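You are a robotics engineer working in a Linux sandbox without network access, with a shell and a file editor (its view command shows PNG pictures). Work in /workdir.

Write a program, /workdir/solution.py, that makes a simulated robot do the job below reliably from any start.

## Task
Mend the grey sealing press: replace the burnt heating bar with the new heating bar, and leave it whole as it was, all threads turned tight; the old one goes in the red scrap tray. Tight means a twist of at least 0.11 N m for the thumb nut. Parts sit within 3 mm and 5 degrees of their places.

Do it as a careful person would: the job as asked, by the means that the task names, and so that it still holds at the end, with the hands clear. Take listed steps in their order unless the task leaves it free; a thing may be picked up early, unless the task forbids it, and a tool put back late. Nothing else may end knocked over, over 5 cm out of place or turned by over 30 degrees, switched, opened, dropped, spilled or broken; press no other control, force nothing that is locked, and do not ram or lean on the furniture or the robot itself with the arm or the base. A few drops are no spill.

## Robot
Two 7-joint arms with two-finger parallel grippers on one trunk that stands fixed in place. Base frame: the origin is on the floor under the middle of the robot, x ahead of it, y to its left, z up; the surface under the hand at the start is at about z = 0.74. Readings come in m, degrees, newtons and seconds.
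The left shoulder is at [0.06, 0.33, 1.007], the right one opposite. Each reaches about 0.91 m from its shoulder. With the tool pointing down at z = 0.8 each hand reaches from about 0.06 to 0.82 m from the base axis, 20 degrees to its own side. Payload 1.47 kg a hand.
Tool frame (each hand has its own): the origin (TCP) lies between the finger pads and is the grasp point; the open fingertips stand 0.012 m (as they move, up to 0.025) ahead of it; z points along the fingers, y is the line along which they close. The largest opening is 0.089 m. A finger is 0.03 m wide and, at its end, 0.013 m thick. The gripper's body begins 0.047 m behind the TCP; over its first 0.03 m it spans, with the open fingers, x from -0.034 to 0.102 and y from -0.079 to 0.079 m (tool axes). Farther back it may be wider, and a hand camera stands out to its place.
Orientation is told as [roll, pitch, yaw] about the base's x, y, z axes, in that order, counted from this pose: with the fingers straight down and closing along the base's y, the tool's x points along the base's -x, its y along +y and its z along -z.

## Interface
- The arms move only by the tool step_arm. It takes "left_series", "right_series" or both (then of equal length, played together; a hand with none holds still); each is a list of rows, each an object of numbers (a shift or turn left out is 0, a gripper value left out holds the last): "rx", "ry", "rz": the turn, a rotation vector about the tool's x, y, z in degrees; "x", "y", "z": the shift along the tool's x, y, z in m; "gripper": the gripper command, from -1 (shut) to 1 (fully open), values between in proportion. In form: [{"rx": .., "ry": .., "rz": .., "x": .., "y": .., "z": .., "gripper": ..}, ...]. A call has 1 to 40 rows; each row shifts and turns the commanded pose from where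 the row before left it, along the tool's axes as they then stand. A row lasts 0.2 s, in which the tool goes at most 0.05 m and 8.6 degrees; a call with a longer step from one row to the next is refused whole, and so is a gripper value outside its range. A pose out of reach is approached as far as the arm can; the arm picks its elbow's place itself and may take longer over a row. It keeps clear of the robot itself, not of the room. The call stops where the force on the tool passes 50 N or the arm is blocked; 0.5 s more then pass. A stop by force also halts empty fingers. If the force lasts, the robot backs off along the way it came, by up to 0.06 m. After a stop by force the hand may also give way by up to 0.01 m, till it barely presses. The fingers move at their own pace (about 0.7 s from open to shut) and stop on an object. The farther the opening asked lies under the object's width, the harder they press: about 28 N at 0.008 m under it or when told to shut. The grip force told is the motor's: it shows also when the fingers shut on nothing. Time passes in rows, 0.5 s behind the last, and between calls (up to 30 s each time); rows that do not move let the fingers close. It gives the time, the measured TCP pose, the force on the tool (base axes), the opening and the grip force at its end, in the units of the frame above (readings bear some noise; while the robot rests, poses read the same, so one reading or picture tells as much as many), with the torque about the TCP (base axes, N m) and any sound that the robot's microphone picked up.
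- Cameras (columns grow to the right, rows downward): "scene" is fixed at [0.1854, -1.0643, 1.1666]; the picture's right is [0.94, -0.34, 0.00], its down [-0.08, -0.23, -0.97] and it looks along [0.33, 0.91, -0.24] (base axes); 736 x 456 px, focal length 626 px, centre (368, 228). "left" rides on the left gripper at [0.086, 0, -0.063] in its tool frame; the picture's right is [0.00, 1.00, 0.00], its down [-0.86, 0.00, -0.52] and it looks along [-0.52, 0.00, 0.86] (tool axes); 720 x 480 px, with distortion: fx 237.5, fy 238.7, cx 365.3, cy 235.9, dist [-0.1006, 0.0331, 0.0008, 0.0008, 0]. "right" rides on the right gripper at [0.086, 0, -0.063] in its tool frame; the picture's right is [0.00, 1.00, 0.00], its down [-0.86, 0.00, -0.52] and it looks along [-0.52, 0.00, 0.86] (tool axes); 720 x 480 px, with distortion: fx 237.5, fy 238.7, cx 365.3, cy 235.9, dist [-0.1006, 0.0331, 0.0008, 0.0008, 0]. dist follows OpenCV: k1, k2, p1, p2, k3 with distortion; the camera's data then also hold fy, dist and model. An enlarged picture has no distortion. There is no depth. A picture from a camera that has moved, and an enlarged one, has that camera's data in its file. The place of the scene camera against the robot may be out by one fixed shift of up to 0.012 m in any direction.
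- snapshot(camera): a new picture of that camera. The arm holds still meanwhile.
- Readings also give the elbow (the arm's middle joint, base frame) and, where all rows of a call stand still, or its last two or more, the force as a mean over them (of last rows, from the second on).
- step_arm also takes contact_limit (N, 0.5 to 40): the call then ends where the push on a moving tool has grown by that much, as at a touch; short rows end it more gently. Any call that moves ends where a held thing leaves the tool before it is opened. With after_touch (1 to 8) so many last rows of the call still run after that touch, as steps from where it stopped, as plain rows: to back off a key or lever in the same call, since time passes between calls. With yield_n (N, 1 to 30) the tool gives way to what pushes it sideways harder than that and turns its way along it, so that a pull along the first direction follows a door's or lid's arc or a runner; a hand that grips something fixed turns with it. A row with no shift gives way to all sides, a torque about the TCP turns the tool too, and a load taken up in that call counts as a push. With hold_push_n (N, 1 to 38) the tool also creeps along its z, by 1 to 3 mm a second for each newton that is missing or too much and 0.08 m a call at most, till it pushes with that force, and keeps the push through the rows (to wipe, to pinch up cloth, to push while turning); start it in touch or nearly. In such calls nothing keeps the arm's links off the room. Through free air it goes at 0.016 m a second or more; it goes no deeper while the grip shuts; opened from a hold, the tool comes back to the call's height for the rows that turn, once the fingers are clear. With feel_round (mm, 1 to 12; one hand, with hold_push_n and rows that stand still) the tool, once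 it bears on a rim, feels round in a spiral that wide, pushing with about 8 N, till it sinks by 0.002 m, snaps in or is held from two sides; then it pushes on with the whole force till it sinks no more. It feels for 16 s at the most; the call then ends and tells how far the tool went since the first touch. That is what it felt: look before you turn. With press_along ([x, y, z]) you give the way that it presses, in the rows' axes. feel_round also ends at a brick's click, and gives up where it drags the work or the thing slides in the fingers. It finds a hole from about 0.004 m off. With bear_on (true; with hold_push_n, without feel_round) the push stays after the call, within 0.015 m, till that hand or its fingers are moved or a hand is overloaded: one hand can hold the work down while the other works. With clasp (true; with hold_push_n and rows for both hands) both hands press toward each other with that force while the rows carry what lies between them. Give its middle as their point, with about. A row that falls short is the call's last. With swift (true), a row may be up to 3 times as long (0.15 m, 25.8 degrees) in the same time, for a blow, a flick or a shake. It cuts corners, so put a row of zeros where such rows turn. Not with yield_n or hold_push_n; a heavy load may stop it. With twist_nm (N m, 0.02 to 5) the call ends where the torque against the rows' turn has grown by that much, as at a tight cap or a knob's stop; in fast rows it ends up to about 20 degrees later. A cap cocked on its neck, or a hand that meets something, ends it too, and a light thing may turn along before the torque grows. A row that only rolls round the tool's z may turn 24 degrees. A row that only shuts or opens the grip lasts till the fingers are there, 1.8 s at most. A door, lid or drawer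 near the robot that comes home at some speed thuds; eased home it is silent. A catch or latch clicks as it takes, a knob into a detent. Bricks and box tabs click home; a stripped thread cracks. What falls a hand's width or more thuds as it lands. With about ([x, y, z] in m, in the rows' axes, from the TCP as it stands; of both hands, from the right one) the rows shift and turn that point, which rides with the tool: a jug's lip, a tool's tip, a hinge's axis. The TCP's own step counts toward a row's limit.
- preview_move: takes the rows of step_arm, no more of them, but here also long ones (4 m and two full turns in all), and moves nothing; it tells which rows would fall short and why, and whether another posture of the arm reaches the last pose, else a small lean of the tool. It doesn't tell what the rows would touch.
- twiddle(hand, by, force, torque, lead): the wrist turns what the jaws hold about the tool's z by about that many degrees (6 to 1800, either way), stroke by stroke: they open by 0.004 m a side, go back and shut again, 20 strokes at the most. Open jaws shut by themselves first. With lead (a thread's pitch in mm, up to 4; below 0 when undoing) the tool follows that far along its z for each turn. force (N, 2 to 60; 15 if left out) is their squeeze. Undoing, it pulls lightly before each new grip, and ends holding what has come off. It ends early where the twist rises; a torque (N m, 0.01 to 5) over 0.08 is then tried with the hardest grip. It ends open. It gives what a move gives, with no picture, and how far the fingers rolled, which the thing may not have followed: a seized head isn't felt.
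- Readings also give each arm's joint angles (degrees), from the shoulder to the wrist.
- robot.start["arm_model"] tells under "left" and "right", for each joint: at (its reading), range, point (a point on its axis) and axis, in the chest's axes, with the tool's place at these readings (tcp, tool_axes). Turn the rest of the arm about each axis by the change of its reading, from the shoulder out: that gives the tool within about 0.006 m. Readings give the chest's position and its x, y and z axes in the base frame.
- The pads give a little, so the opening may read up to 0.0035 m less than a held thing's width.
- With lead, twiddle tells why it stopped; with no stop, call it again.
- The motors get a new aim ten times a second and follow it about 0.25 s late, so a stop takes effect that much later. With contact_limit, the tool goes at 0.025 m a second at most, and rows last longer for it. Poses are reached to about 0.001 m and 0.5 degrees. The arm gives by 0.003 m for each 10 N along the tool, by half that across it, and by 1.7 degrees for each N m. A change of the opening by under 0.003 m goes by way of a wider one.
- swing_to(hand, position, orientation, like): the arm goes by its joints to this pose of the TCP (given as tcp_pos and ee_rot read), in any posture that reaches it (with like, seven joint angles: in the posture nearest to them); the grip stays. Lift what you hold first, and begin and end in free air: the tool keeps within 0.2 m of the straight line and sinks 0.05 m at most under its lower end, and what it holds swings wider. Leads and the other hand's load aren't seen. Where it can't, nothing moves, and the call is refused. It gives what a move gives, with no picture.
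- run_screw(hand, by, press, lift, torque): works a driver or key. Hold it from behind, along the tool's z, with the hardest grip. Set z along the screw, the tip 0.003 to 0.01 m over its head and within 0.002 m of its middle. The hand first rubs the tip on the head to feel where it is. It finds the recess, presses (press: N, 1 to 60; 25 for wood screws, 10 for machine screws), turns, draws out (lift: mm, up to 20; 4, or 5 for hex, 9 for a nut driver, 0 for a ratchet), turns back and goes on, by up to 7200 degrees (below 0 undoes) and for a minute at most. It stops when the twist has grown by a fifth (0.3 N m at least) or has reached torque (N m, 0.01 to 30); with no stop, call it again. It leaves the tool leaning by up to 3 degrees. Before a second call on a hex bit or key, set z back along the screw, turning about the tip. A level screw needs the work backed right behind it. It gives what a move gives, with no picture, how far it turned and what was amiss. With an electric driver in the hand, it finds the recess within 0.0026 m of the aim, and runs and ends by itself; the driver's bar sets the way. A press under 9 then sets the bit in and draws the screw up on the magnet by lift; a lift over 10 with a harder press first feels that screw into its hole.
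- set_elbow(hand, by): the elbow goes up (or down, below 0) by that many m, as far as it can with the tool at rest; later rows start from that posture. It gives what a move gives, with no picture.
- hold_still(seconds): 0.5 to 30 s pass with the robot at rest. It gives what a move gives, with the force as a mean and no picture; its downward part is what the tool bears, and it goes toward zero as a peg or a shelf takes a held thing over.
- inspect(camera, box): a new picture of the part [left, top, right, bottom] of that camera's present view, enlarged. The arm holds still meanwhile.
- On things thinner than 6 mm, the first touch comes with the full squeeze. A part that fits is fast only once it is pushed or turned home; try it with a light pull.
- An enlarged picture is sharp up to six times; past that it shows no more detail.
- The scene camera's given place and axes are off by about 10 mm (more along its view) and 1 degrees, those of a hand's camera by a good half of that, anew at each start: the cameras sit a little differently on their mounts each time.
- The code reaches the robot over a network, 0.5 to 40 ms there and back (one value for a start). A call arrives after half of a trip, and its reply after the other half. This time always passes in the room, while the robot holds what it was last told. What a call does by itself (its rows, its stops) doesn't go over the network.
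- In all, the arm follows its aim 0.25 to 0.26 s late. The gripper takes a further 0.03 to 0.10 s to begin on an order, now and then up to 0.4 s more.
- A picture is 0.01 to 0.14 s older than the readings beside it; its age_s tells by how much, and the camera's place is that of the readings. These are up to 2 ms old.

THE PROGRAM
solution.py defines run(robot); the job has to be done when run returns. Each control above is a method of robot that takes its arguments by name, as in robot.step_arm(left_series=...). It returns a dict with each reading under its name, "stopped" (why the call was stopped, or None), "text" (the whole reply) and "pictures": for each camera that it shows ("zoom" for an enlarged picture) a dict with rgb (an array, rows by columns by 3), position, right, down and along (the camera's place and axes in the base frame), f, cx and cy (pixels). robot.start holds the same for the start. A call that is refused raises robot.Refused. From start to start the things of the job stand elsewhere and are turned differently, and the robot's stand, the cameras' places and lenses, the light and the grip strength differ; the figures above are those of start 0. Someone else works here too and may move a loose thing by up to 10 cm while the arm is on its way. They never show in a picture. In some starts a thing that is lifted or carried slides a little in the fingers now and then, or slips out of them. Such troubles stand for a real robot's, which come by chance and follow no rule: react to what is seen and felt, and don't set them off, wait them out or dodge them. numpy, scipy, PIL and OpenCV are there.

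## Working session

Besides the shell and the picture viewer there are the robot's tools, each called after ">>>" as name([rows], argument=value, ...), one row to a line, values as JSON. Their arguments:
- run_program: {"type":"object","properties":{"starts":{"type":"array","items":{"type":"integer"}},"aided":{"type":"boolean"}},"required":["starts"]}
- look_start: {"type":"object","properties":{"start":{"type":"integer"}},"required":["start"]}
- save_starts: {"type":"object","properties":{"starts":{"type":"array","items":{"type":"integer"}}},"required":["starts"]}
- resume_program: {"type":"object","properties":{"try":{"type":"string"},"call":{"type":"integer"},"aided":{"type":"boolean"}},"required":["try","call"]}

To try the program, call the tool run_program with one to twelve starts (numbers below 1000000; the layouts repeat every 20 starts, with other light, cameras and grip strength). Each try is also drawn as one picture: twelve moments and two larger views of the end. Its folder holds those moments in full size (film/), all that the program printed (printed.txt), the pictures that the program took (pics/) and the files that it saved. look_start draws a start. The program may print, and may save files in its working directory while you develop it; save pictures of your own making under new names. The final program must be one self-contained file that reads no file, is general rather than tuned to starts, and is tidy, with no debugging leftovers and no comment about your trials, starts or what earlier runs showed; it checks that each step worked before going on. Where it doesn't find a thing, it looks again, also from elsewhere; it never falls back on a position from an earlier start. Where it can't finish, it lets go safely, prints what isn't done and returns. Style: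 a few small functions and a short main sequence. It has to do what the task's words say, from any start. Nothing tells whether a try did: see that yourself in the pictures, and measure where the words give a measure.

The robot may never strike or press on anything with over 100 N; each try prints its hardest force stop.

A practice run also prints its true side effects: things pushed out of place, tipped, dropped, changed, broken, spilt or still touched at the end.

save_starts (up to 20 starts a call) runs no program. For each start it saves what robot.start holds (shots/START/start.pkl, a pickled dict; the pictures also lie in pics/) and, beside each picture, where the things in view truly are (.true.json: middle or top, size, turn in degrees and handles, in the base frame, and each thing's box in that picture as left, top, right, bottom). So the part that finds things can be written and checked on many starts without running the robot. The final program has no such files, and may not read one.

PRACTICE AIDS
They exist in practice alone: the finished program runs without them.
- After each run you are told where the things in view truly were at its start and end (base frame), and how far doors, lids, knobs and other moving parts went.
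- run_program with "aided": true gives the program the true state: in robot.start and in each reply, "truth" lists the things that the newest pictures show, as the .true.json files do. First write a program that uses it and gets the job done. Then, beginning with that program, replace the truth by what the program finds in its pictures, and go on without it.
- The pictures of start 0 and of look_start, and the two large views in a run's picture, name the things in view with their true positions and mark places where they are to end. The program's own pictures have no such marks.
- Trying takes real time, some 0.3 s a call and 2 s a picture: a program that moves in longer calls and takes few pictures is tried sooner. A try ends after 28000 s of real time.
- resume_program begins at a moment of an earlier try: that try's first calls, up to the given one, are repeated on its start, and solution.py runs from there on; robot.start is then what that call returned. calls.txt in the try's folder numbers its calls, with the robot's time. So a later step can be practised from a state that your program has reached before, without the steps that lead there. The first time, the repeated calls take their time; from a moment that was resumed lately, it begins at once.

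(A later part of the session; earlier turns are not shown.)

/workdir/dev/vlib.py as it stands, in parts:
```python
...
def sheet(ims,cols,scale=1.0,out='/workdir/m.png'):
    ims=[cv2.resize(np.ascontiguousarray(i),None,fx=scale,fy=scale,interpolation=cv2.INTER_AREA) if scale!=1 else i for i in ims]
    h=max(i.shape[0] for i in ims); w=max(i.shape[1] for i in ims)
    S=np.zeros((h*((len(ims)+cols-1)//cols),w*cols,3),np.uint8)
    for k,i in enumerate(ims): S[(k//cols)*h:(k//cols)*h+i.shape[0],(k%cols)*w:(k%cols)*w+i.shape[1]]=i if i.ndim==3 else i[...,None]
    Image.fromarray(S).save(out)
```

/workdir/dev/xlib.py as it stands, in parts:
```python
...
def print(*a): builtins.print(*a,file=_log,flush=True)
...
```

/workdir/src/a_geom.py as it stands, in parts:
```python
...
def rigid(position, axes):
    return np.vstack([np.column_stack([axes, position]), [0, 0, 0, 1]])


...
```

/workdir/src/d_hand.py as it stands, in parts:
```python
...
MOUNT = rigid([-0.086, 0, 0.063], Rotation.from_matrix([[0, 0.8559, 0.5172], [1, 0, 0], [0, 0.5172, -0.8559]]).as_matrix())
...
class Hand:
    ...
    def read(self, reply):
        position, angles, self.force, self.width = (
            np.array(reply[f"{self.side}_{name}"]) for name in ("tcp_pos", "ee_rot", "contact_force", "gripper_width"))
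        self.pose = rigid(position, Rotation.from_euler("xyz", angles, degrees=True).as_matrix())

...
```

```bash
cd /workdir && cat src/d_hand.py dev/hook.py dev/d1.py dev/vlib.py
```

```text
# ---------------------------------------------------------------- the hands

class Trouble(Exception):
    """A step did not work."""


OPEN = 0.089
FINGERTIP = 0.026  # ahead of the TCP, with the fingers nearly shut
TRAVEL = 0.90  # the TCP's height at which the fingers clear everything on the bench
TOOL_AXES = np.array([-1, 1, -1, -1, 1, -1])  # a hand's frame here has z up and x the way its camera looks
MOUNT = rigid([-0.086, 0, 0.063], Rotation.from_matrix([[0, 0.8559, 0.5172], [1, 0, 0], [0, 0.5172, -0.8559]]).as_matrix())
FINGER_EDGES = np.array([  # the silhouette of one open finger, as its camera sees it
    [(-0.0179, 0.0496, 0.003), (-0.0179, 0.0496, -0.009)], [(-0.0105, 0.0561, 0.026), (-0.0105, 0.0561, 0.008)],
    [(-0.0169, 0.0510, -0.0084), (-0.0169, 0.0470, -0.0084)], [(-0.011, 0.0428, -0.0082), (0.011, 0.0428, -0.0082)],
    [(0.0109, 0.0427, -0.006), (0.0109, 0.0427, 0.022)], [(-0.0156, 0.0589, 0.0334), (-0.0156, 0.0574, 0.0304)],
    [(-0.0156, 0.0574, 0.0304), (-0.0156, 0.0544, 0.0289)]])


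class Hand:
    def __init__(self, robot, side):
        self.robot, self.side, self.sign = robot, side, 1 if side == "left" else -1
        self.shoulder = np.array([0.06, 0.33 * self.sign])
        self.lens = robot.start["pictures"][side]
        self.mount, self.tint = MOUNT, np.full(3, 170.0)
        self.read(robot.start)
        self.aim = self.pose

    def read(self, reply):
        position, angles, self.force, self.width = (
            np.array(reply[f"{self.side}_{name}"]) for name in ("tcp_pos", "ee_rot", "contact_force", "gripper_width"))
        self.pose = rigid(position, Rotation.from_euler("xyz", angles, degrees=True).as_matrix())

    def play(self, steps, **options):
        """Play steps (shift and rotation vector each); returns why they were stopped, if they were."""
        rows = [dict(zip(("x", "y", "z", "rx", "ry", "rz"), (np.r_[s[:3], np.degrees(s[3:])] * TOOL_AXES).tolist()))
                for s in steps]
        reply = self.robot.step_arm(**{f"{self.side}_series": rows}, **options)
        self.read(reply)
        for step in steps:
            self.aim = self.aim @ nudge(step)
        if reply["stopped"] or "hold_push_n" in options:
            self.aim = self.pose
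        return reply["stopped"]

    def grip(self, width):
        self.read(self.robot.step_arm(**{f"{self.side}_series": [{"gripper": 2 * width / OPEN - 1}]}))

    def slide(self, target, pace=0.04, turn=8.0, **options):
        """Go straight to a pose, by pace (m) and turn (degrees) a row; returns why it was stopped, if it was."""
        way = between(self.aim, target)
        count = int(max(np.linalg.norm(way[:3]) / pace, np.degrees(np.linalg.norm(way[3:])) / turn)) + 1
        path = [self.aim @ nudge(way * i / count) for i in range(count + 1)]
        steps = [between(a, b) for a, b in zip(path, path[1:])]
        for first in range(0, count, 40):
            if stopped := self.play(steps[first:first + 40], **options):
                return stopped
        return None

    def go(self, target, pace=0.04, **options):
        stopped = self.slide(target, pace, **options)
        if stopped or np.linalg.norm(between(self.pose, target)[:3]) > 0.008:
            self.aim = self.pose
            raise Trouble(f"the {self.side} hand fell short: {stopped or 'out of reach'}")
        self.aim = self.aim @ nudge(0.2 * between(self.aim, self.pose))

    def settle(self, target, within=0.0005):
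        """Go to a pose nearby, and take out what the joints' friction leaves."""
        for _ in range(6):
            self.go(target, 0.01)
            miss = between(self.pose, target)
            if max(np.abs(miss[:3]).max(), 0.1 * abs(miss[5])) < within:
                break
            self.aim = self.aim @ nudge(0.5 * between(self.aim, self.pose))

    def wind(self, frame):
        """A yaw, counted the way in which this wrist can turn far."""
        return (self.sign * yaw_of(frame) + 30) % 360 - 30

    def reach(self, frame):
        return np.linalg.norm(frame[:2, 3] - self.shoulder)

    def travel(self, target, pace=0.04):
        """Rise, cross over to above a pose, and make wide turns well short of what stands behind the press."""
        (x0, y0, z0), (x1, y1, z1) = self.aim[:3, 3], target[:3, 3]
        start, end, z = self.wind(self.aim), self.wind(target), max(TRAVEL, z1)
        stations = [(x0, y0, max(z0, z), start)]
        if abs(end - start) > 20:
            ends = (min(x0, 0.5), y0, z, start), (min(x1, 0.5), y1, z, end)
            stations += list(np.linspace(*ends, 2 + int(abs(end - start) / 150)))
        for x, y, height, wind in stations:
            station = pose(x, y, height, self.sign * wind)
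            if np.linalg.norm(between(self.aim, station)) > 0.01:
                self.go(station, pace)
        self.go(pose(z=z - z1) @ target, pace)

    def withdraw(self):
        if self.pose[2, 3] < 1.06 or abs(self.pose[1, 3]) < 0.4:
            self.travel(pose(0.38, 0.42 * self.sign, 1.08, 30 * self.sign))

    def view(self, box):
        """An enlarged picture of a box of the camera's view, with the gripper marked as hiding what is behind it."""
        picture = self.robot.inspect(camera=self.side, box=[int(side) for side in box])["pictures"]["zoom"]
        axes = Rotation.from_matrix(np.column_stack([picture[name] for name in ("right", "down", "along")]))
        self.pose = rigid(self.pose[:3, 3], axes.as_matrix() @ MOUNT[:3, :3].T)
        return View(picture, self.pose @ self.mount, self.tint)

    def rest(self):
        self.read(self.robot.hold_still(seconds=0.5))

    def look_at(self, point, radius):
        """A view of a ball about a point."""
        x, y, depth = carried(np.linalg.inv(self.pose @ self.mount), point)
        spread = (x * x + y * y) / depth ** 2
        scale = self.lens["f"] * (1 + self.lens["dist"][0] * spread + self.lens["dist"][1] * spread ** 2) / depth
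        half = np.clip(scale * radius * np.sqrt(1 + spread), 40, 240) * np.array([1.5, 1])
        middle = np.clip([self.lens["cx"] + scale * x, self.lens["cy"] + scale * y], half, [720, 480] - half)
        return self.view([*(middle - half), *(middle + half)])


# ---- dev hook
import pickle, builtins
_log = open('log.txt', 'w')
def log(*a): builtins.print(*a, file=_log, flush=True)
np.set_printoptions(precision=4, suppress=True, linewidth=200)
class Spy:
    def __init__(s, robot): s.robot, s.start, s.Refused, s.n, s.pics, s.last, s.tag, s.truth = robot, robot.start, robot.Refused, 0, [], robot.start, '', robot.start.get('truth')
    def __getattr__(s, name):
        def call(**k):
            s.n += 1; r = getattr(s.robot, name)(**k)
            if 'time_s' in r: s.last = r
            if r.get('truth'): s.truth = r['truth']
            if name == 'inspect':
                pic = dict(r['pictures']['zoom']); pic.pop('rgb'); side = k['camera']
                s.pics.append(dict(pic, n=s.n, tag=s.tag, side=side, box=k['box'], p=s.last.get(side + '_tcp_pos'), rot=s.last.get(side + '_ee_rot'), w=s.last.get(side + '_gripper_width'), truth=r.get('truth')))
                pickle.dump(s.pics, open('pics.pkl', 'wb'))
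            elif name == 'step_arm':
                side = 'left' if 'left_series' in k else 'right'; g = lambda n: np.array(r[side + '_' + n]); rows = k[side + '_series']
                opt = {a: b for a, b in k.items() if 'series' not in a}
                extra = [l for l in r['text'].split('\n') if not l.startswith(('left_', 'right_', 'chest', 'time', 'stopped')) and 'joints allow' not in l]
                log(f"  #{s.n} t={r['time_s']} {side[0]} {len(rows)}{' g' if 'gripper' in rows[0] else ''} {opt or ''} p={g('tcp_pos')} r={g('ee_rot')} F={g('contact_force')} w={g('gripper_width')} {'STOP ' + r['stopped'][:90] if r['stopped'] else ''} {extra or ''}")
            return r
        return call
def run(robot):
    robot = Spy(robot); hands = [Hand(robot, s) for s in ('left', 'right')]
    bar = [t for t in robot.start['truth'] if t['name'] == 'new heating bar'][0]; B = pose(*bar['centre'][:2], 0.761, bar['yaw'])
    for h in hands: h.go(pose(0.52, 0.2 * h.sign, 1.08))
    for h in hands:
        h.rest(); robot.tag = 'survey'; h.view([120, 0, 600, 320]); robot.tag = 'full'; h.view([0, 0, 720, 480])
        robot.tag = 'fing'; h.view([20, 260, 350, 480]); h.view([380, 260, 710, 480])
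    for h in hands: h.withdraw()
    for h in hands:
        h.rest(); robot.tag = 'fing'; h.view([20, 260, 350, 480]); h.view([380, 260, 710, 480])
        if h.reach(B) > 0.67: continue
        for k, (wind, z) in enumerate([(0, 0.9), (90, 0.9), (170, 0.9), (260, 0.95)]):
            h.travel(pose(*B[:2, 3], z, h.sign * wind) @ pose(0.03)); h.rest()
            for e in (-1, 1): robot.tag = f'eye{e}'; h.look_at(carried(B, [0.082 * e, 0, 0]), 0.025)
            if k == 0: robot.tag = 'fing'; h.view([20, 260, 350, 480]); h.view([380, 260, 710, 480])
        h.withdraw()
import numpy as np, cv2, pickle, json, glob
from PIL import Image
np.set_printoptions(precision=4, suppress=True, linewidth=160)
def loadpic(path):
    d=json.load(open(path[:-4]+'.json')); d={k:(np.array(v) if isinstance(v,list) else v) for k,v in d.items()}
    d['rgb']=np.array(Image.open(path).convert('RGB')); return d
def project(pic,P):
    d=np.asarray(P)-pic['position']; z=d@pic['along']; zz=np.maximum(z,1e-6); x=d@pic['right']/zz; y=d@pic['down']/zz
    ok=z>0.01
    if 'dist' in pic:
        k1,k2,p1,p2,k3=pic['dist']; r2=x*x+y*y; k=1+k1*r2+k2*r2*r2; ok=ok&(r2<5)
        x,y=x*k+2*p1*x*y+p2*(r2+2*x*x), y*k+p1*(r2+2*y*y)+2*p2*x*y
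    return np.stack([np.where(ok,pic['cx']+pic['f']*x,-1e4),np.where(ok,pic['cy']+pic.get('fy',pic['f'])*y,-1e4)],-1)
def ortho(pic,z,x0,x1,y0,y1,res):
    xs=np.arange(x1,x0,-res); ys=np.arange(y1,y0,-res)
    X,Y=np.meshgrid(xs,ys,indexing='ij'); uv=project(pic,np.stack([X,Y,np.full_like(X,z)],-1)).astype(np.float32)
    return cv2.remap(pic['rgb'],uv[...,0],uv[...,1],cv2.INTER_LINEAR)
def meta(run):
    M=pickle.load(open(f'/workdir/runs/{run}/meta.pkl','rb'))
    for m in M: m['rgb']=cv2.imdecode(np.frombuffer(m.pop('png'),np.uint8),1)
    return M
def sheet(ims,cols,scale=1.0,out='/workdir/m.png'):
    ims=[cv2.resize(np.ascontiguousarray(i),None,fx=scale,fy=scale,interpolation=cv2.INTER_AREA) if scale!=1 else i for i in ims]
    h=max(i.shape[0] for i in ims); w=max(i.shape[1] for i in ims)
    S=np.zeros((h*((len(ims)+cols-1)//cols),w*cols,3),np.uint8)
    for k,i in enumerate(ims): S[(k//cols)*h:(k//cols)*h+i.shape[0],(k%cols)*w:(k%cols)*w+i.shape[1]]=i if i.ndim==3 else i[...,None]
    Image.fromarray(S).save(out)
```

```bash
cd /workdir && for s in 4 7 11; do echo == $s; tail -n 7 runs/015_start$s/log.txt | cut -c1-420; done; cat dev/fl3.py dev/fl4.py dev/ba5.py; cat dev/ba4.py
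```

```text
== 4
  #64 t=63.3 r 1  p=[0.4918 0.1231 0.901 ] r=[  0.2  -0.2 -90.1] F=[ 0.2 -0.3  0.2] w=0.0886  
  #68 t=67.1 r 10  p=[0.4606 0.148  0.8998] r=[  -0.1   -0.2 -170. ] F=[-0.2 -1.   0.3] w=0.0886  
  #69 t=67.8 r 1  p=[0.461  0.1475 0.8999] r=[  -0.1   -0.2 -170. ] F=[0.  0.  0.4] w=0.0886  
  #73 t=70.1 r 2  p=[0.4612 0.1478 0.951 ] r=[  -0.1   -0.1 -170. ] F=[-0.1 -0.8 -0.6] w=0.0886  
  #74 t=73.1 r 12  p=[0.4857 0.1826 0.9495] r=[  0.2  -0.1 100.1] F=[-0.2 -0.1  1.2] w=0.0886  
  #75 t=73.8 r 1  p=[0.4856 0.1825 0.9497] r=[  0.1  -0.1 100.3] F=[0.4 0.3 1.4] w=0.0886  
  #79 t=76.3 r 4  p=[0.4863 0.1814 1.033 ] r=[-0.3  0.  99.9] F=[-1.3  0.   0. ] w=0.0886  ['right hand out of reach, approached as far as the arm can: row 3 (row 3: the arm is stretched; short by 0.016 m and 0.0 degrees)']
== 7
  #62 t=55.1 r 1  p=[0.4083 0.175  0.9004] r=[  0.2  -0.2 -90. ] F=[0.3 0.1 0.2] w=0.0888  
  #66 t=58.9 r 11  p=[0.3791 0.1991 0.9003] r=[  -0.1    0.  -169.9] F=[ 0.9 -0.4  0.2] w=0.0888  
  #67 t=59.6 r 1  p=[0.3793 0.1992 0.9005] r=[  -0.1    0.  -169.7] F=[-0.3 -0.6 -0.1] w=0.0888  
  #71 t=61.6 r 2  p=[0.3786 0.1988 0.9501] r=[  -0.1    0.  -169.7] F=[-0.1  0.5 -0.6] w=0.0888  
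  #72 t=64.5 r 12  p=[0.4028 0.2352 0.9495] r=[  0.1   0.1 100. ] F=[ 1.3  0.5 -0.1] w=0.0888  
  #73 t=65.2 r 1  p=[0.403  0.235  0.9496] r=[  0.1   0.1 100.1] F=[ 1.   0.2 -0.5] w=0.0888  
  #77 t=67.7 r 4  p=[0.4035 0.2341 1.0407] r=[ -0.1  -0.2 100. ] F=[ 0.3 -0.9 -0.2] w=0.0888  ['right hand out of reach, approached as far as the arm can: row 3 (row 3: the arm is stretched; short by 0.005 m and 0.0 degrees)']
== 11
  #62 t=57.3 r 1  p=[0.402  0.1744 0.8997] r=[  0.   -0.1 -89.9] F=[-0.3 -0.2 -0.3] w=0.0888  
  #66 t=61.1 r 11  p=[0.3719 0.1978 0.8997] r=[   0.1    0.1 -170. ] F=[-0.4  0.2 -0.4] w=0.0888  
  #67 t=61.9 r 1  p=[0.3718 0.1982 0.9004] r=[   0.     0.2 -169.8] F=[ 0.8 -0.3 -0.4] w=0.0888  
  #71 t=63.9 r 2  p=[0.3718 0.1982 0.9502] r=[   0.     0.2 -169.8] F=[0.6 0.6 0.5] w=0.0888  
  #72 t=66.8 r 12  p=[0.3946 0.2327 0.9505] r=[ 0.1  0.1 99.9] F=[ 0.7 -0.6  0.3] w=0.0888  
  #73 t=67.6 r 1  p=[0.3951 0.2335 0.9504] r=[  0.1   0.  100.1] F=[-0.4  0.2 -0.6] w=0.0888  
  #77 t=70.5 r 4  p=[0.3935 0.2301 1.0561] r=[  0.   -0.1 100. ] F=[0.  0.2 0.2] w=0.0888  ['right hand out of reach, approached as far as the arm can: row 4 (row 4: the arm is stretched; short by 0.024 m and 0.0 degrees)']
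from fl2 import *
import sys
from scipy.sparse import lil_matrix
q,C=pickle.load(open('fingfit.pkl','rb'))
try: rays,eyes=pickle.load(open('rays.pkl','rb'))
except:
  rays={}; eyes={}
  for k in keys:
    o=model(q0); T,sh=fit([o],views(k,cal[k]),np.eye(4),[0.01]*3+[2]*3,0.003); R=[]
    for v in views(k,cal[k]):
        P,A,off,con=edges(o,T,v,0.0008); idx=np.array([np.argmin(np.linalg.norm(carried(T,o.points)-p,axis=1)) for p in P],int)
        ok=con>0.15; d=carried(np.linalg.inv(v.camera),P+A*off[:,None])[ok]; R.append((idx[ok],d/d[:,2:]))
    rays[k]=(np.concatenate([r[0] for r in R]),np.concatenate([r[1] for r in R]))
    E=[]
    for m,s,pts in D[k][2]:
        c=np.r_[circ(plane(m,pts,cal[k],'mix',0.761))[0],0.761]; p,A=cam(m,'mix'); T=rigid(p,A); d=carried(np.linalg.inv(T@nudge(cal[k])),c)
        E.append((T,s,d/d[2],rigid(m['position'],A),rigid(cam(m,'tcp')[0],cam(m,'tcp')[1])))
    eyes[k]=E
  pickle.dump((rays,eyes),open('rays.pkl','wb'))
def lens(d,L):
    r2=(d[:,:2]**2).sum(1,keepdims=True); return np.c_[d[:,:2]*(1+L[0]+L[3]*r2)+L[1:3],np.ones(len(d))]
def rf(o,k,c,L):
    T=MOUNT@nudge(c); idx,d=rays[k]; d=lens(d,L)@T[:3,:3].T; m=unit(np.cross(d,o.tangents[idx])); return np.sum(m*(o.points[idx]-T[:3,3]),1)*1000
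def re(k,c,L,src=0):
    T=np.array([e[src] for e in eyes[k]])@nudge(c); s=np.array([e[1] for e in eyes[k]]); d=np.einsum('nij,nj->ni',T[:,:3,:3],lens(np.array([e[2] for e in eyes[k]]),L))
    P=(T[:,:3,3]+d*((0.761-T[:,2,3])/d[:,2])[:,None])[:,:2]; a,b=P[s<0].mean(0),P[s>0].mean(0)
    return np.r_[(P[s<0]-a).ravel(),(P[s>0]-b).ravel(),(np.linalg.norm(a-b)-0.164)*3]*1000
if __name__=='__main__':
 for name,we,wl,src in [('fingers only',0,[1e4]*4,0),('fingers only+lens',0,[10]*4,0),('joint',1,[1e4]*4,0),('joint cam',1,[1e4]*4,3),('joint tcp',1,[1e4]*4,4),('joint f',1,[1,1e4,1e4,1e4],0),('joint c',1,[1e4,1,1,1e4],0),('joint all',1,[1]*4,0)]:
    def res(x):
        o=model(x[:14]); return np.concatenate([np.r_[rf(o,k,x[14+10*i:20+10*i],x[20+10*i:24+10*i]),we*re(k,x[14+10*i:20+10*i],x[20+10*i:24+10*i],src)*0.5,x[20+10*i:24+10*i]*wl] for i,k in enumerate(keys)]+[(x[:14]-q0)*(1000 if not we else 300)])
    x=np.r_[q0,np.concatenate([np.r_[cal[k],0,0,0,0] for k in keys])]
    x=least_squares(res,x,loss='soft_l1',f_scale=0.1,x_scale=0.001,max_nfev=12).x; o=model(x[:14])
    print(name,(x[:14]*1000).round(2))
    X=x[14:].reshape(8,10)
    print('  fing',np.array([1.48*np.median(abs(rf(o,k,c[:6],c[6:]))) for k,c in zip(keys,X)]).round(3),'eye',np.array([re(k,c[:6],c[6:],src)[:-1].std() for k,c in zip(keys,X)]).round(2))
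    if min(wl)<100: print(X[:,6:].T.round(4))
from fl3 import *
for q in ([16.53,50.75,9.23,57.2,15.68,10.48,43.8,10.39,-12.83,43.66,14.59,54.08,-33.6,6.1],[17.89,49.61,10.48,56.11,16.92,8.42,42.81,8.18,-10.87,42.7,15.57,53.44,-34.38,5.57]):
  o=model(np.array(q)/1000); print(segs(np.array(q)/1000).round(4).tolist())
  for k in keys:
    out=[]
    for sub in (slice(0,2),slice(2,4)):
        V=views(k,np.zeros(6))[sub]
        T,sh=fit([o],V,np.eye(4),[0.01]*3+[2]*3,0.012)
        T,sh=fit([o],V,T,[0.01]*3+[2]*3,0.001); c=between(MOUNT,np.linalg.inv(T)@MOUNT); r=re(k,c,np.zeros(4))
        out.append('%s %s sh %.2f rms %.2f len %.2f'%((c[:3]*1000).round(1),np.degrees(c[3:]).round(2),sh,r[:-1].std(),r[-1]/3))
    print(k[0][9:],k[1][0],' | '.join(out))
from ba4 import *
C={}
for (run,side),(c,u,obs) in D.items():
    x0=np.r_[(c-0.082*u)[:2],(c+0.082*u)[:2],0.761,np.zeros(6)]
    def res0(x): return np.concatenate([(circ(plane(m,pts,x[5:],'mix',x[4]))[0]-(x[0:2] if e<0 else x[2:4]))*1000 for m,e,pts in obs]+[[(np.linalg.norm(x[0:2]-x[2:4])-0.164)*3000,(x[4]-0.761)*1000]])
    x=least_squares(res0,x0,loss='soft_l1',f_scale=0.2,x_scale=0.001).x
    print(run,side,len(obs),(x[5:8]*1000).round(1),np.degrees(x[8:11]).round(2),'len %.4f z %.4f rms %.3f'%(np.linalg.norm(x[0:2]-x[2:4]),x[4],res0(x).std()),(x[0:2]+x[2:4])/2,c[:2])
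    C[run,side]=x[5:]
pickle.dump(C,open('cal6.pkl','wb'))
from ba import *
import sys
NOM=np.array([[0,1,0],[-0.8559,0,-0.5172],[-0.5172,0,0.8559]]).T
def cam(m,src):
    A=axes(m); p=m['position']
    if src in('tcp',): A=m['R']@NOM
    if src in('tcp','mix'): p=m['p']+A@NOM.T@[0.086,0,-0.063]
    return p,A
def plane(m,pts,x,src,z):
    p,A=cam(m,src); B=A@Rot.from_rotvec(x[3:6]).as_matrix(); p=p+A@x[:3]
    a=(pts[:,0]-m['cx'])/m['f']; b=(pts[:,1]-m['cy'])/m['f']
    L=np.zeros(6); L[:len(x)-6]=x[6:]
    r2=a*a+b*b; k=1+L[0]+L[1]*r2
    d=np.c_[a*k+L[2],b*k*(1+L[4])+L[3],np.ones(len(a))]@B.T
    return (p+d*((z-p[2])/d[:,2])[:,None])[:,:2]
def circ(P):
    o=P.mean(0); P=P-o; s=np.linalg.lstsq(np.c_[2*P,np.ones(len(P))],(P*P).sum(1),rcond=None)[0]; return s[:2]+o, np.sqrt(s[2]+s[:2]@s[:2])
try: D=pickle.load(open('eyes.pkl','rb'))
except:
  D={}
  for run in ['011_start1','011_start3','011_start12','011_start20']:
    M=meta(run); bar=[t for m in M for t in m['truth'] if t['name']=='new heating bar'][0]
    c=np.array(bar['centre']); c[2]=0.761; a=np.radians(bar['yaw']); u=np.array([np.cos(a),np.sin(a),0])
    for side in ('left','right'):
        obs=[]
        for m in M:
            if m['tag'].startswith('eye') and m['side']==side:
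                e=int(m['tag'][3:]); pts=ring(m,c+e*0.082*u)
                if pts is not None and len(pts)>60: obs.append(({k:v for k,v in m.items() if k not in('rgb','truth')},e,pts))
        D[run,side]=(c,u,obs)
  pickle.dump(D,open('eyes.pkl','wb'))
if __name__=='__main__':
 for src,nl in [('cam',0),('tcp',0),('mix',0),('cam',2),('cam',5)]:
  print(src,nl)
  for (run,side),(c,u,obs) in D.items():
    x0=np.r_[(c-0.082*u)[:2],(c+0.082*u)[:2],0.761,np.zeros(6+nl)]
    def res0(x): return np.concatenate([(circ(plane(m,pts,x[5:],src,x[4]))[0]-(x[0:2] if e<0 else x[2:4]))*1000 for m,e,pts in obs])
    x=least_squares(res0,x0,loss='soft_l1',f_scale=0.2,x_scale=0.001).x
    rr=[circ(plane(m,pts,x[5:],src,x[4]))[1]*1000 for m,e,pts in obs]
    print('  ',run[9:],side[0],(x[5:8]*1000).round(1),np.degrees(x[8:11]).round(2),x[11:].round(3),'len %.4f z %.4f rms %.3f r %.2f %.2f'%(np.linalg.norm(x[0:2]-x[2:4]),x[4],res0(x).std(),np.mean(rr),np.std(rr)))
```

View /workdir/start0/pics/000_scene.png

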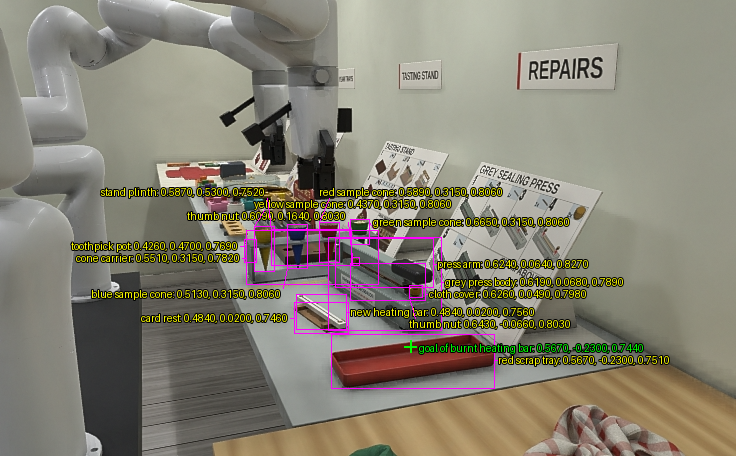

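```bash
cd /workdir && cat > dev/ds.py <<'EOF'
import sys, pickle, glob, numpy as np, cv2
from PIL import Image
sys.path.insert(0,'/workdir/dev')
from vlib import sheet
for f in sorted(glob.glob('/workdir/src/[a-e]_*.py')): exec(compile(open(f).read(),f,'exec'))
np.set_printoptions(precision=4, suppress=True, linewidth=200)
def pics(run,tag=None,side=None,load=True):
    P=pickle.load(open(f'/workdir/runs/{run}/pics.pkl','rb'))
    P=[p for p in P if (tag is None or p['tag'].startswith(tag)) and (side is None or p['side']==side)]
    if load:
        for p in P: p['rgb']=np.array(Image.open(f"/workdir/runs/{run}/pics/{p['n']:03d}_zoom.png").convert('RGB'))
    return P
def handpose(p):
    axes=Rotation.from_matrix(np.column_stack([p[n] for n in ('right','down','along')])).as_matrix()@MOUNT[:3,:3].T
    return rigid(p['p'],axes)
EOF
cd dev && python -c "
from ds import *
ims=[]
for s in range(12):
    P=pics(f'015_start{s}','survey'); ims+= [p['rgb'] for p in P]
print(P[0]['rgb'].shape, {k:v for k,v in P[0].items() if k not in ('rgb','truth')})
for t in P[0]['truth']: print(t)
sheet(ims[:12],3,0.8)
"
```

```text
Traceback (most recent call last):
  File "<string>", line 5, in <module>
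    P=pics(f'015_start{s}','survey'); ims+= [p['rgb'] for p in P]
  File "/workdir/dev/ds.py", line 11, in pics
    for p in P: p['rgb']=np.array(Image.open(f"/workdir/runs/{run}/pics/{p['n']:03d}_zoom.png").convert('RGB'))
                                  ~~~~~~~~~~^^^^^^^^^^^^^^^^^^^^^^^^^^^^^^^^^^^^^^^^^^^^^^^^^^^
FileNotFoundError: [Errno 2] No such file or directory: '/workdir/runs/015_start0/pics/009_zoom.png'
```

View /workdir/m.png

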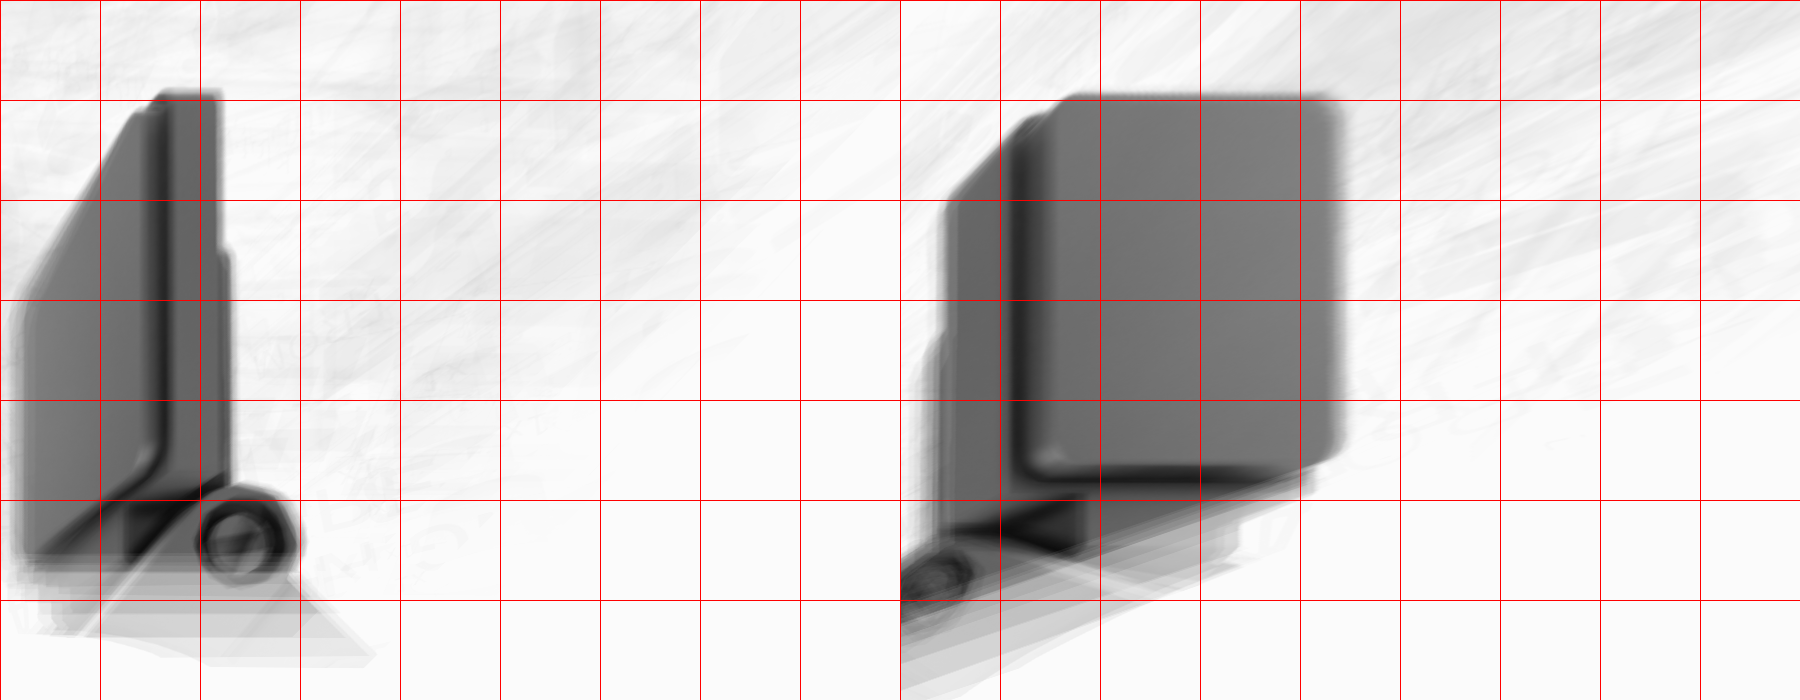

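```bash
cd /workdir && ls runs/015_start0/pics | tr '\n' ' '; head -20 runs/015_start0/calls.txt | cut -c1-150; cd dev; python -c "
from ds import *
print([(p['n'],p['tag']) for p in pics('015_start0',load=False)])"
```

```text
000_left.json 000_left.png 000_right.json 000_right.png 000_scene.json 000_scene.png 004_zoom.json 004_zoom.png 005_zoom.json 005_zoom.png 006_zoom.json 006_zoom.png 007_zoom.json 007_zoom.png 010_zoom.json 010_zoom.png 011_zoom.json 011_zoom.png 012_zoom.json 012_zoom.png 013_zoom.json 013_zoom.png 022_zoom.json 022_zoom.png 023_zoom.json 023_zoom.png 030_zoom.json 030_zoom.png 031_zoom.json 031_zoom.png 032_zoom.json 032_zoom.png 033_zoom.json 033_zoom.png 039_zoom.json 039_zoom.png 040_zoom.json 040_zoom.png 044_zoom.json 044_zoom.png 045_zoom.json 045_zoom.png 051_zoom.json 051_zoom.png 052_zoom.json 052_zoom.png 060_zoom.json 060_zoom.png 061_zoom.json 061_zoom.png 067_zoom.json 067_zoom.png 068_zoom.json 068_zoom.png 069_zoom.json 069_zoom.png 070_zoom.json 070_zoom.png 076_zoom.json 076_zoom.png 077_zoom.json 077_zoom.png 082_zoom.json 082_zoom.png 083_zoom.json 083_zoom.png 089_zoom.json 089_zoom.png 090_zoom.json 090_zoom.png 1 1.9 s step_arm
2 3.2 s step_arm
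3 4.2 s hold_still
4 4.2 s inspect
5 4.3 s inspect
6 4.3 s inspect
7 4.4 s inspect
8 5.5 s hold_still
9 5.5 s inspect
10 5.5 s inspect
11 5.6 s inspect
12 5.7 s inspect
13 6.4 s step_arm
14 8.4 s step_arm
15 9.8 s step_arm
16 10.6 s step_arm
17 12.5 s step_arm
18 13.2 s step_arm
19 14.2 s hold_still
20 14.3 s inspect
[(4, 'survey'), (5, 'full'), (6, 'fing'), (7, 'fing'), (9, 'survey'), (10, 'full'), (11, 'fing'), (12, 'fing'), (20, 'fing'), (21, 'fing'), (26, 'eye-1'), (27, 'eye1'), (28, 'fing'), (29, 'fing'), (34, 'eye-1'), (35, 'eye1'), (39, 'eye-1'), (40, 'eye1'), (45, 'eye-1'), (46, 'eye1'), (52, 'fing'), (53, 'fing'), (58, 'eye-1'), (59, 'eye1'), (60, 'fing'), (61, 'fing'), (66, 'eye-1'), (67, 'eye1'), (71, 'eye-1'), (72, 'eye1'), (77, 'eye-1'), (78, 'eye1')]
```

```bash
cd /workdir/dev && python - <<'EOF'
s=open('ds.py').read()
s=s.replace("""    P=[p for p in P if""","""    files=sorted(glob.glob(f'/workdir/runs/{run}/pics/*_zoom.png'),key=lambda f:int(f.split('/')[-1].split('_')[0]))
    for p,f in zip(P,files): p['file']=f
    P=[p for p in P if""").replace("""Image.open(f"/workdir/runs/{run}/pics/{p['n']:03d}_zoom.png")""","Image.open(p['file'])")
open('ds.py','w').write(s)
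EOF
python -c "
from ds import *
ims=[]
for s in range(12):
    P=pics(f'015_start{s}','survey'); ims+= [p['rgb'] for p in P]
print(P[0]['rgb'].shape, {k:v for k,v in P[0].items() if k not in ('rgb','truth')})
for t in P[0]['truth']: print(t)
sheet(ims[:12],4,0.65)
"
```

```text
(482, 720, 3) {'position': array([0.4323, 0.1991, 1.1439]), 'right': array([-0.0008,  1.    ,  0.0013]), 'down': array([0.856, 0.   , 0.517]), 'along': array([ 0.517 ,  0.0015, -0.856 ]), 'f': 329.3, 'cx': 369.2, 'cy': 354.1, 'age_s': 0.05, 'n': 4, 'tag': 'survey', 'side': 'left', 'box': [120, 0, 600, 320], 'p': [0.5184, 0.1991, 1.0801], 'rot': [0.0, 0.0, 0.0], 'w': 0.0888, 'file': '/workdir/runs/015_start11/pics/004_zoom.png'}
{'name': 'grey press body', 'centre': [0.576, -0.085, 0.789], 'size': [0.332, 0.088, 0.099], 'yaw': -74.0, 'tilt': 0, 'foot_top_z': [0.74, 0.839]}
{'name': 'new heating bar', 'centre': [0.4, 0.204, 0.756], 'size': [0.184, 0.014, 0.009], 'yaw': -69.0, 'tilt': 0, 'foot_top_z': [0.752, 0.761]}
{'name': 'cloth cover', 'centre': [0.586, -0.103, 0.798], 'size': [0.258, 0.025, 0.012], 'yaw': -74.0, 'tilt': 0, 'foot_top_z': [0.792, 0.804]}
{'name': 'press arm', 'centre': [0.581, -0.089, 0.827], 'size': [0.33, 0.052, 0.045], 'yaw': -74.0, 'tilt': 0, 'foot_top_z': [0.804, 0.849]}
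{'name': 'thumb nut', 'centre': [0.553, 0.008, 0.803], 'size': [0.023, 0.023, 0.016], 'yaw': -74.0, 'tilt': 0, 'foot_top_z': [0.795, 0.811]}
{'name': 'thumb nut', 'centre': [0.618, -0.214, 0.803], 'size': [0.023, 0.023, 0.016], 'yaw': -74.0, 'tilt': 0, 'foot_top_z': [0.795, 0.811]}
{'name': 'scrap tray', 'top': [0.388, -0.113, 0.744], 'size': [0.239, 0.079], 'yaw': -96.0}
{'name': 'red sample cone', 'centre': [0.539, 0.365, 0.806], 'size': [0.046, 0.046, 0.1], 'yaw': -90.0, 'tilt': 0, 'foot_top_z': [0.756, 0.856]}
{'name': 'blue sample cone', 'centre': [0.463, 0.365, 0.806], 'size': [0.046, 0.046, 0.1], 'yaw': -90.0, 'tilt': 0, 'foot_top_z': [0.756, 0.856]}
{'name': 'green sample cone', 'centre': [0.615, 0.365, 0.806], 'size': [0.046, 0.046, 0.1], 'yaw': -90.0, 'tilt': 0, 'foot_top_z': [0.756, 0.856]}
{'name': 'yellow sample cone', 'centre': [0.387, 0.365, 0.806], 'size': [0.046, 0.046, 0.1], 'yaw': -90.0, 'tilt': 0, 'foot_top_z': [0.756, 0.856]}
{'name': 'cone carrier', 'centre': [0.501, 0.365, 0.782], 'size': [0.08, 0.3, 0.085], 'yaw': -90.0, 'tilt': 0, 'foot_top_z': [0.74, 0.825]}
{'name': 'card rest', 'centre': [0.4, 0.204, 0.746], 'size': [0.14, 0.044, 0.012], 'yaw': -69.0, 'tilt': 0, 'foot_top_z': [0.74, 0.752]}
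{'name': 'red scrap tray', 'centre': [0.388, -0.113, 0.751], 'size': [0.245, 0.085, 0.022], 'yaw': -96.0, 'tilt': 0, 'foot_top_z': [0.74, 0.762]}
{'name': 'leaflet', 'centre': [0.791, -0.029, 0.873], 'size': [0.42, 0.193, 0.265], 'yaw': -89.0, 'tilt': 0, 'foot_top_z': [0.74, 1.005]}
```

View /workdir/m.png

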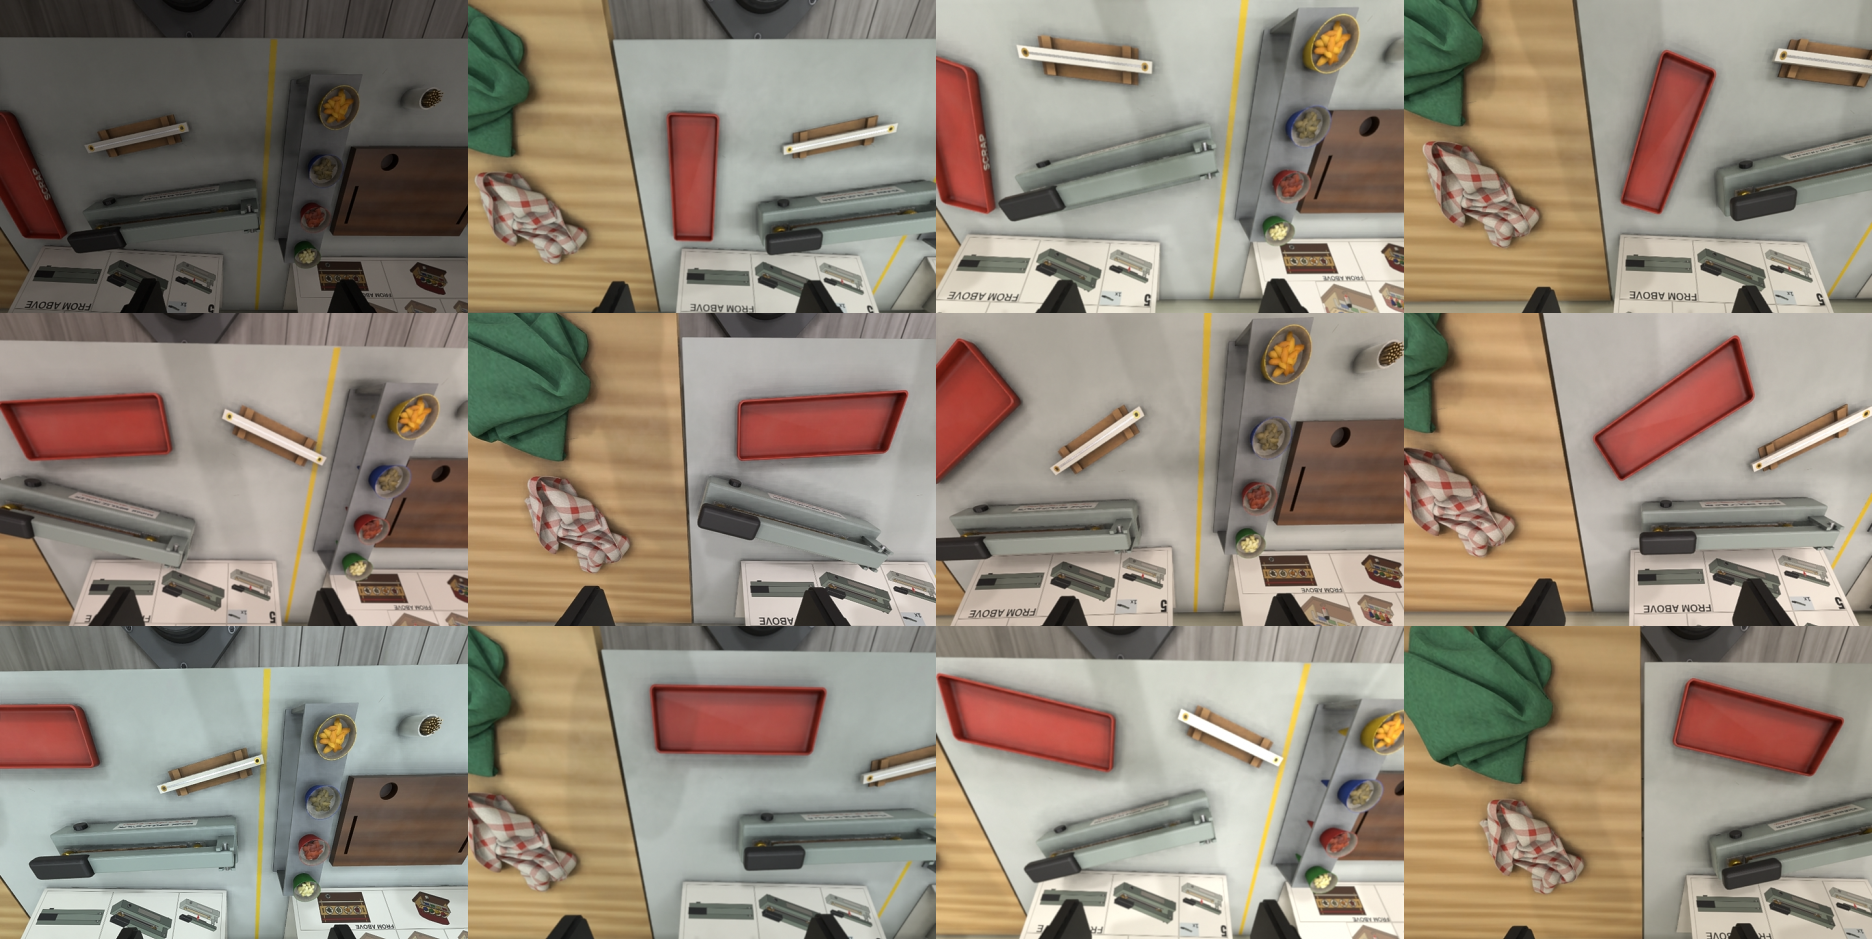

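```bash
cd /workdir/dev && python -c "
from ds import *
ims=[]
for s,side in ((0,'left'),(1,'right'),(4,'left')):
    P=pics(f'015_start{s}','fing',side); ims+= [p['rgb'] for p in P][:6]
    print([(p['rgb'].shape,p['f'],p['cx'],p['cy'],p['w']) for p in P][:2])
sheet(ims,6,0.45)
"; cat fl2.py
```

```text
[((482, 720, 3), 482.4, 746.7, -49.0, 0.0888), ((482, 720, 3), 482.5, -23.6, -49.0, 0.0888)]
[((482, 720, 3), 482.4, 746.7, -49.0, 0.0888), ((482, 720, 3), 482.5, -23.6, -49.0, 0.0888)]
[((482, 720, 3), 482.4, 746.7, -49.0, 0.0888), ((482, 720, 3), 482.5, -23.6, -49.0, 0.0888)]
from ba4 import *
exec(open('/workdir/src/a_geom.py').read()); exec(open('/workdir/src/b_view.py').read())
MOUNT=rigid([0.086,0,-0.063],Rotation.from_matrix(NOM).as_matrix())
cal=pickle.load(open('cal6.pkl','rb')); F=pickle.load(open('fing.pkl','rb'))
SHADES['finger']=lambda r,g,b:(0.62-np.maximum(r,g))/0.4
def segs(q):
    ax,ay,bx,by,cx,cz,dy,dz,ex,ey,fx,fy,fz,fr=q
    S=[[(ax,ay,-0.003),(ax,ay,0.009)],[(bx,by,-0.026),(bx,by,-0.008)],[(cx,0.051,cz),(cx,0.047,cz)],[(0.011,dy,dz),(-0.011,dy,dz)],[(ex,ey,0.006),(ex,ey,-0.022)]]
    a=np.radians([10,45,80]); K=[(fx,fy+fr*np.cos(t),fz+fr*np.sin(t)) for t in a]
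    return np.array(S+[K[0:2],K[1:3]])
def model(q,n=7):
    S=segs(q)[:n]; return lines('finger',list(S)+list(S[:,::-1]*[1,-1,1]),spacing=1e-5)
q0=np.array([0.015,0.0521,0.015,0.0532,0.015,0.0107,0.0443,0.0107,-0.0143,0.0443,0.015,0.0541,-0.0343,0.006])
keys=list(F)
def views(k,c): return [View(m,MOUNT@nudge(c),np.array([170.,170,160])) for m in F[k]]
if __name__=='__main__':
  import sys; N=int(sys.argv[1]); q=q0.copy(); C={k:cal[k].copy() for k in keys}
  E={k:np.r_[(D[k][0]-0.082*D[k][1])[:2],(D[k][0]+0.082*D[k][1])[:2]] for k in keys}
  for reach in (0.002,0.001,0.0008):
    rays={}
    for k in keys:
        o=model(q,N); R=[]
        for v in views(k,C[k]):
            P,A,off,con=edges(o,np.eye(4),v,reach); idx=np.array([np.argmin(np.linalg.norm(o.points-p,axis=1)) for p in P],int)
            ok=con>0.15; R.append((idx[ok],carried(np.linalg.inv(v.camera),P+A*off[:,None])[ok]))
        rays[k]=(np.concatenate([r[0] for r in R]),np.concatenate([r[1] for r in R]))
    def rf(o,k,c):
        T=MOUNT@nudge(c); idx,d=rays[k]; d=d@T[:3,:3].T; m=unit(np.cross(d,o.tangents[idx])); return np.sum(m*(o.points[idx]-T[:3,3]),1)*1000
    def re(k,c,e): return np.concatenate([(circ(plane(m,pts[::3],c,'mix',0.761))[0]-(e[:2] if s<0 else e[2:]))*1000 for m,s,pts in D[k][2]]+[[(np.linalg.norm(e[:2]-e[2:])-0.164)*3000]])
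    def res(x):
        o=model(x[:14],N); return np.concatenate([np.r_[rf(o,k,x[14+10*i:20+10*i])*0.5,re(k,x[14+10*i:20+10*i],x[20+10*i:24+10*i])] for i,k in enumerate(keys)]+[(x[:14]-q0)*20])
    x=np.r_[q,np.concatenate([np.r_[C[k],E[k]] for k in keys])]
    x=least_squares(res,x,loss='soft_l1',f_scale=0.1,x_scale=0.001,max_nfev=8).x
    q=x[:14]
    for i,k in enumerate(keys): C[k]=x[14+10*i:20+10*i]; E[k]=x[20+10*i:24+10*i]
  print((q*1000).round(2)); o=model(q,N)
  for k in keys:
    T,sh=fit([o],views(k,np.zeros(6)),np.eye(4),[0.01]*3+[2]*3,0.012); c=between(MOUNT,np.linalg.inv(T)@MOUNT)
    r=re(k,c,E[k])
    print(k,'joint',(C[k][:3]*1000).round(1),np.degrees(C[k][3:]).round(2),'fing rms %.3f eye rms %.3f'%(1.48*np.median(abs(rf(o,k,C[k]))),re(k,C[k],E[k]).std()),'| alone d',((c-C[k])[:3]*1000).round(2),np.degrees((c-C[k])[3:]).round(2),'share %.2f eye rms %.3f max %.2f'%(sh,np.sqrt((r[:-1]**2).mean()),abs(r[:-1]).max()))
  pickle.dump((q,C),open('fingfit.pkl','wb'))
```

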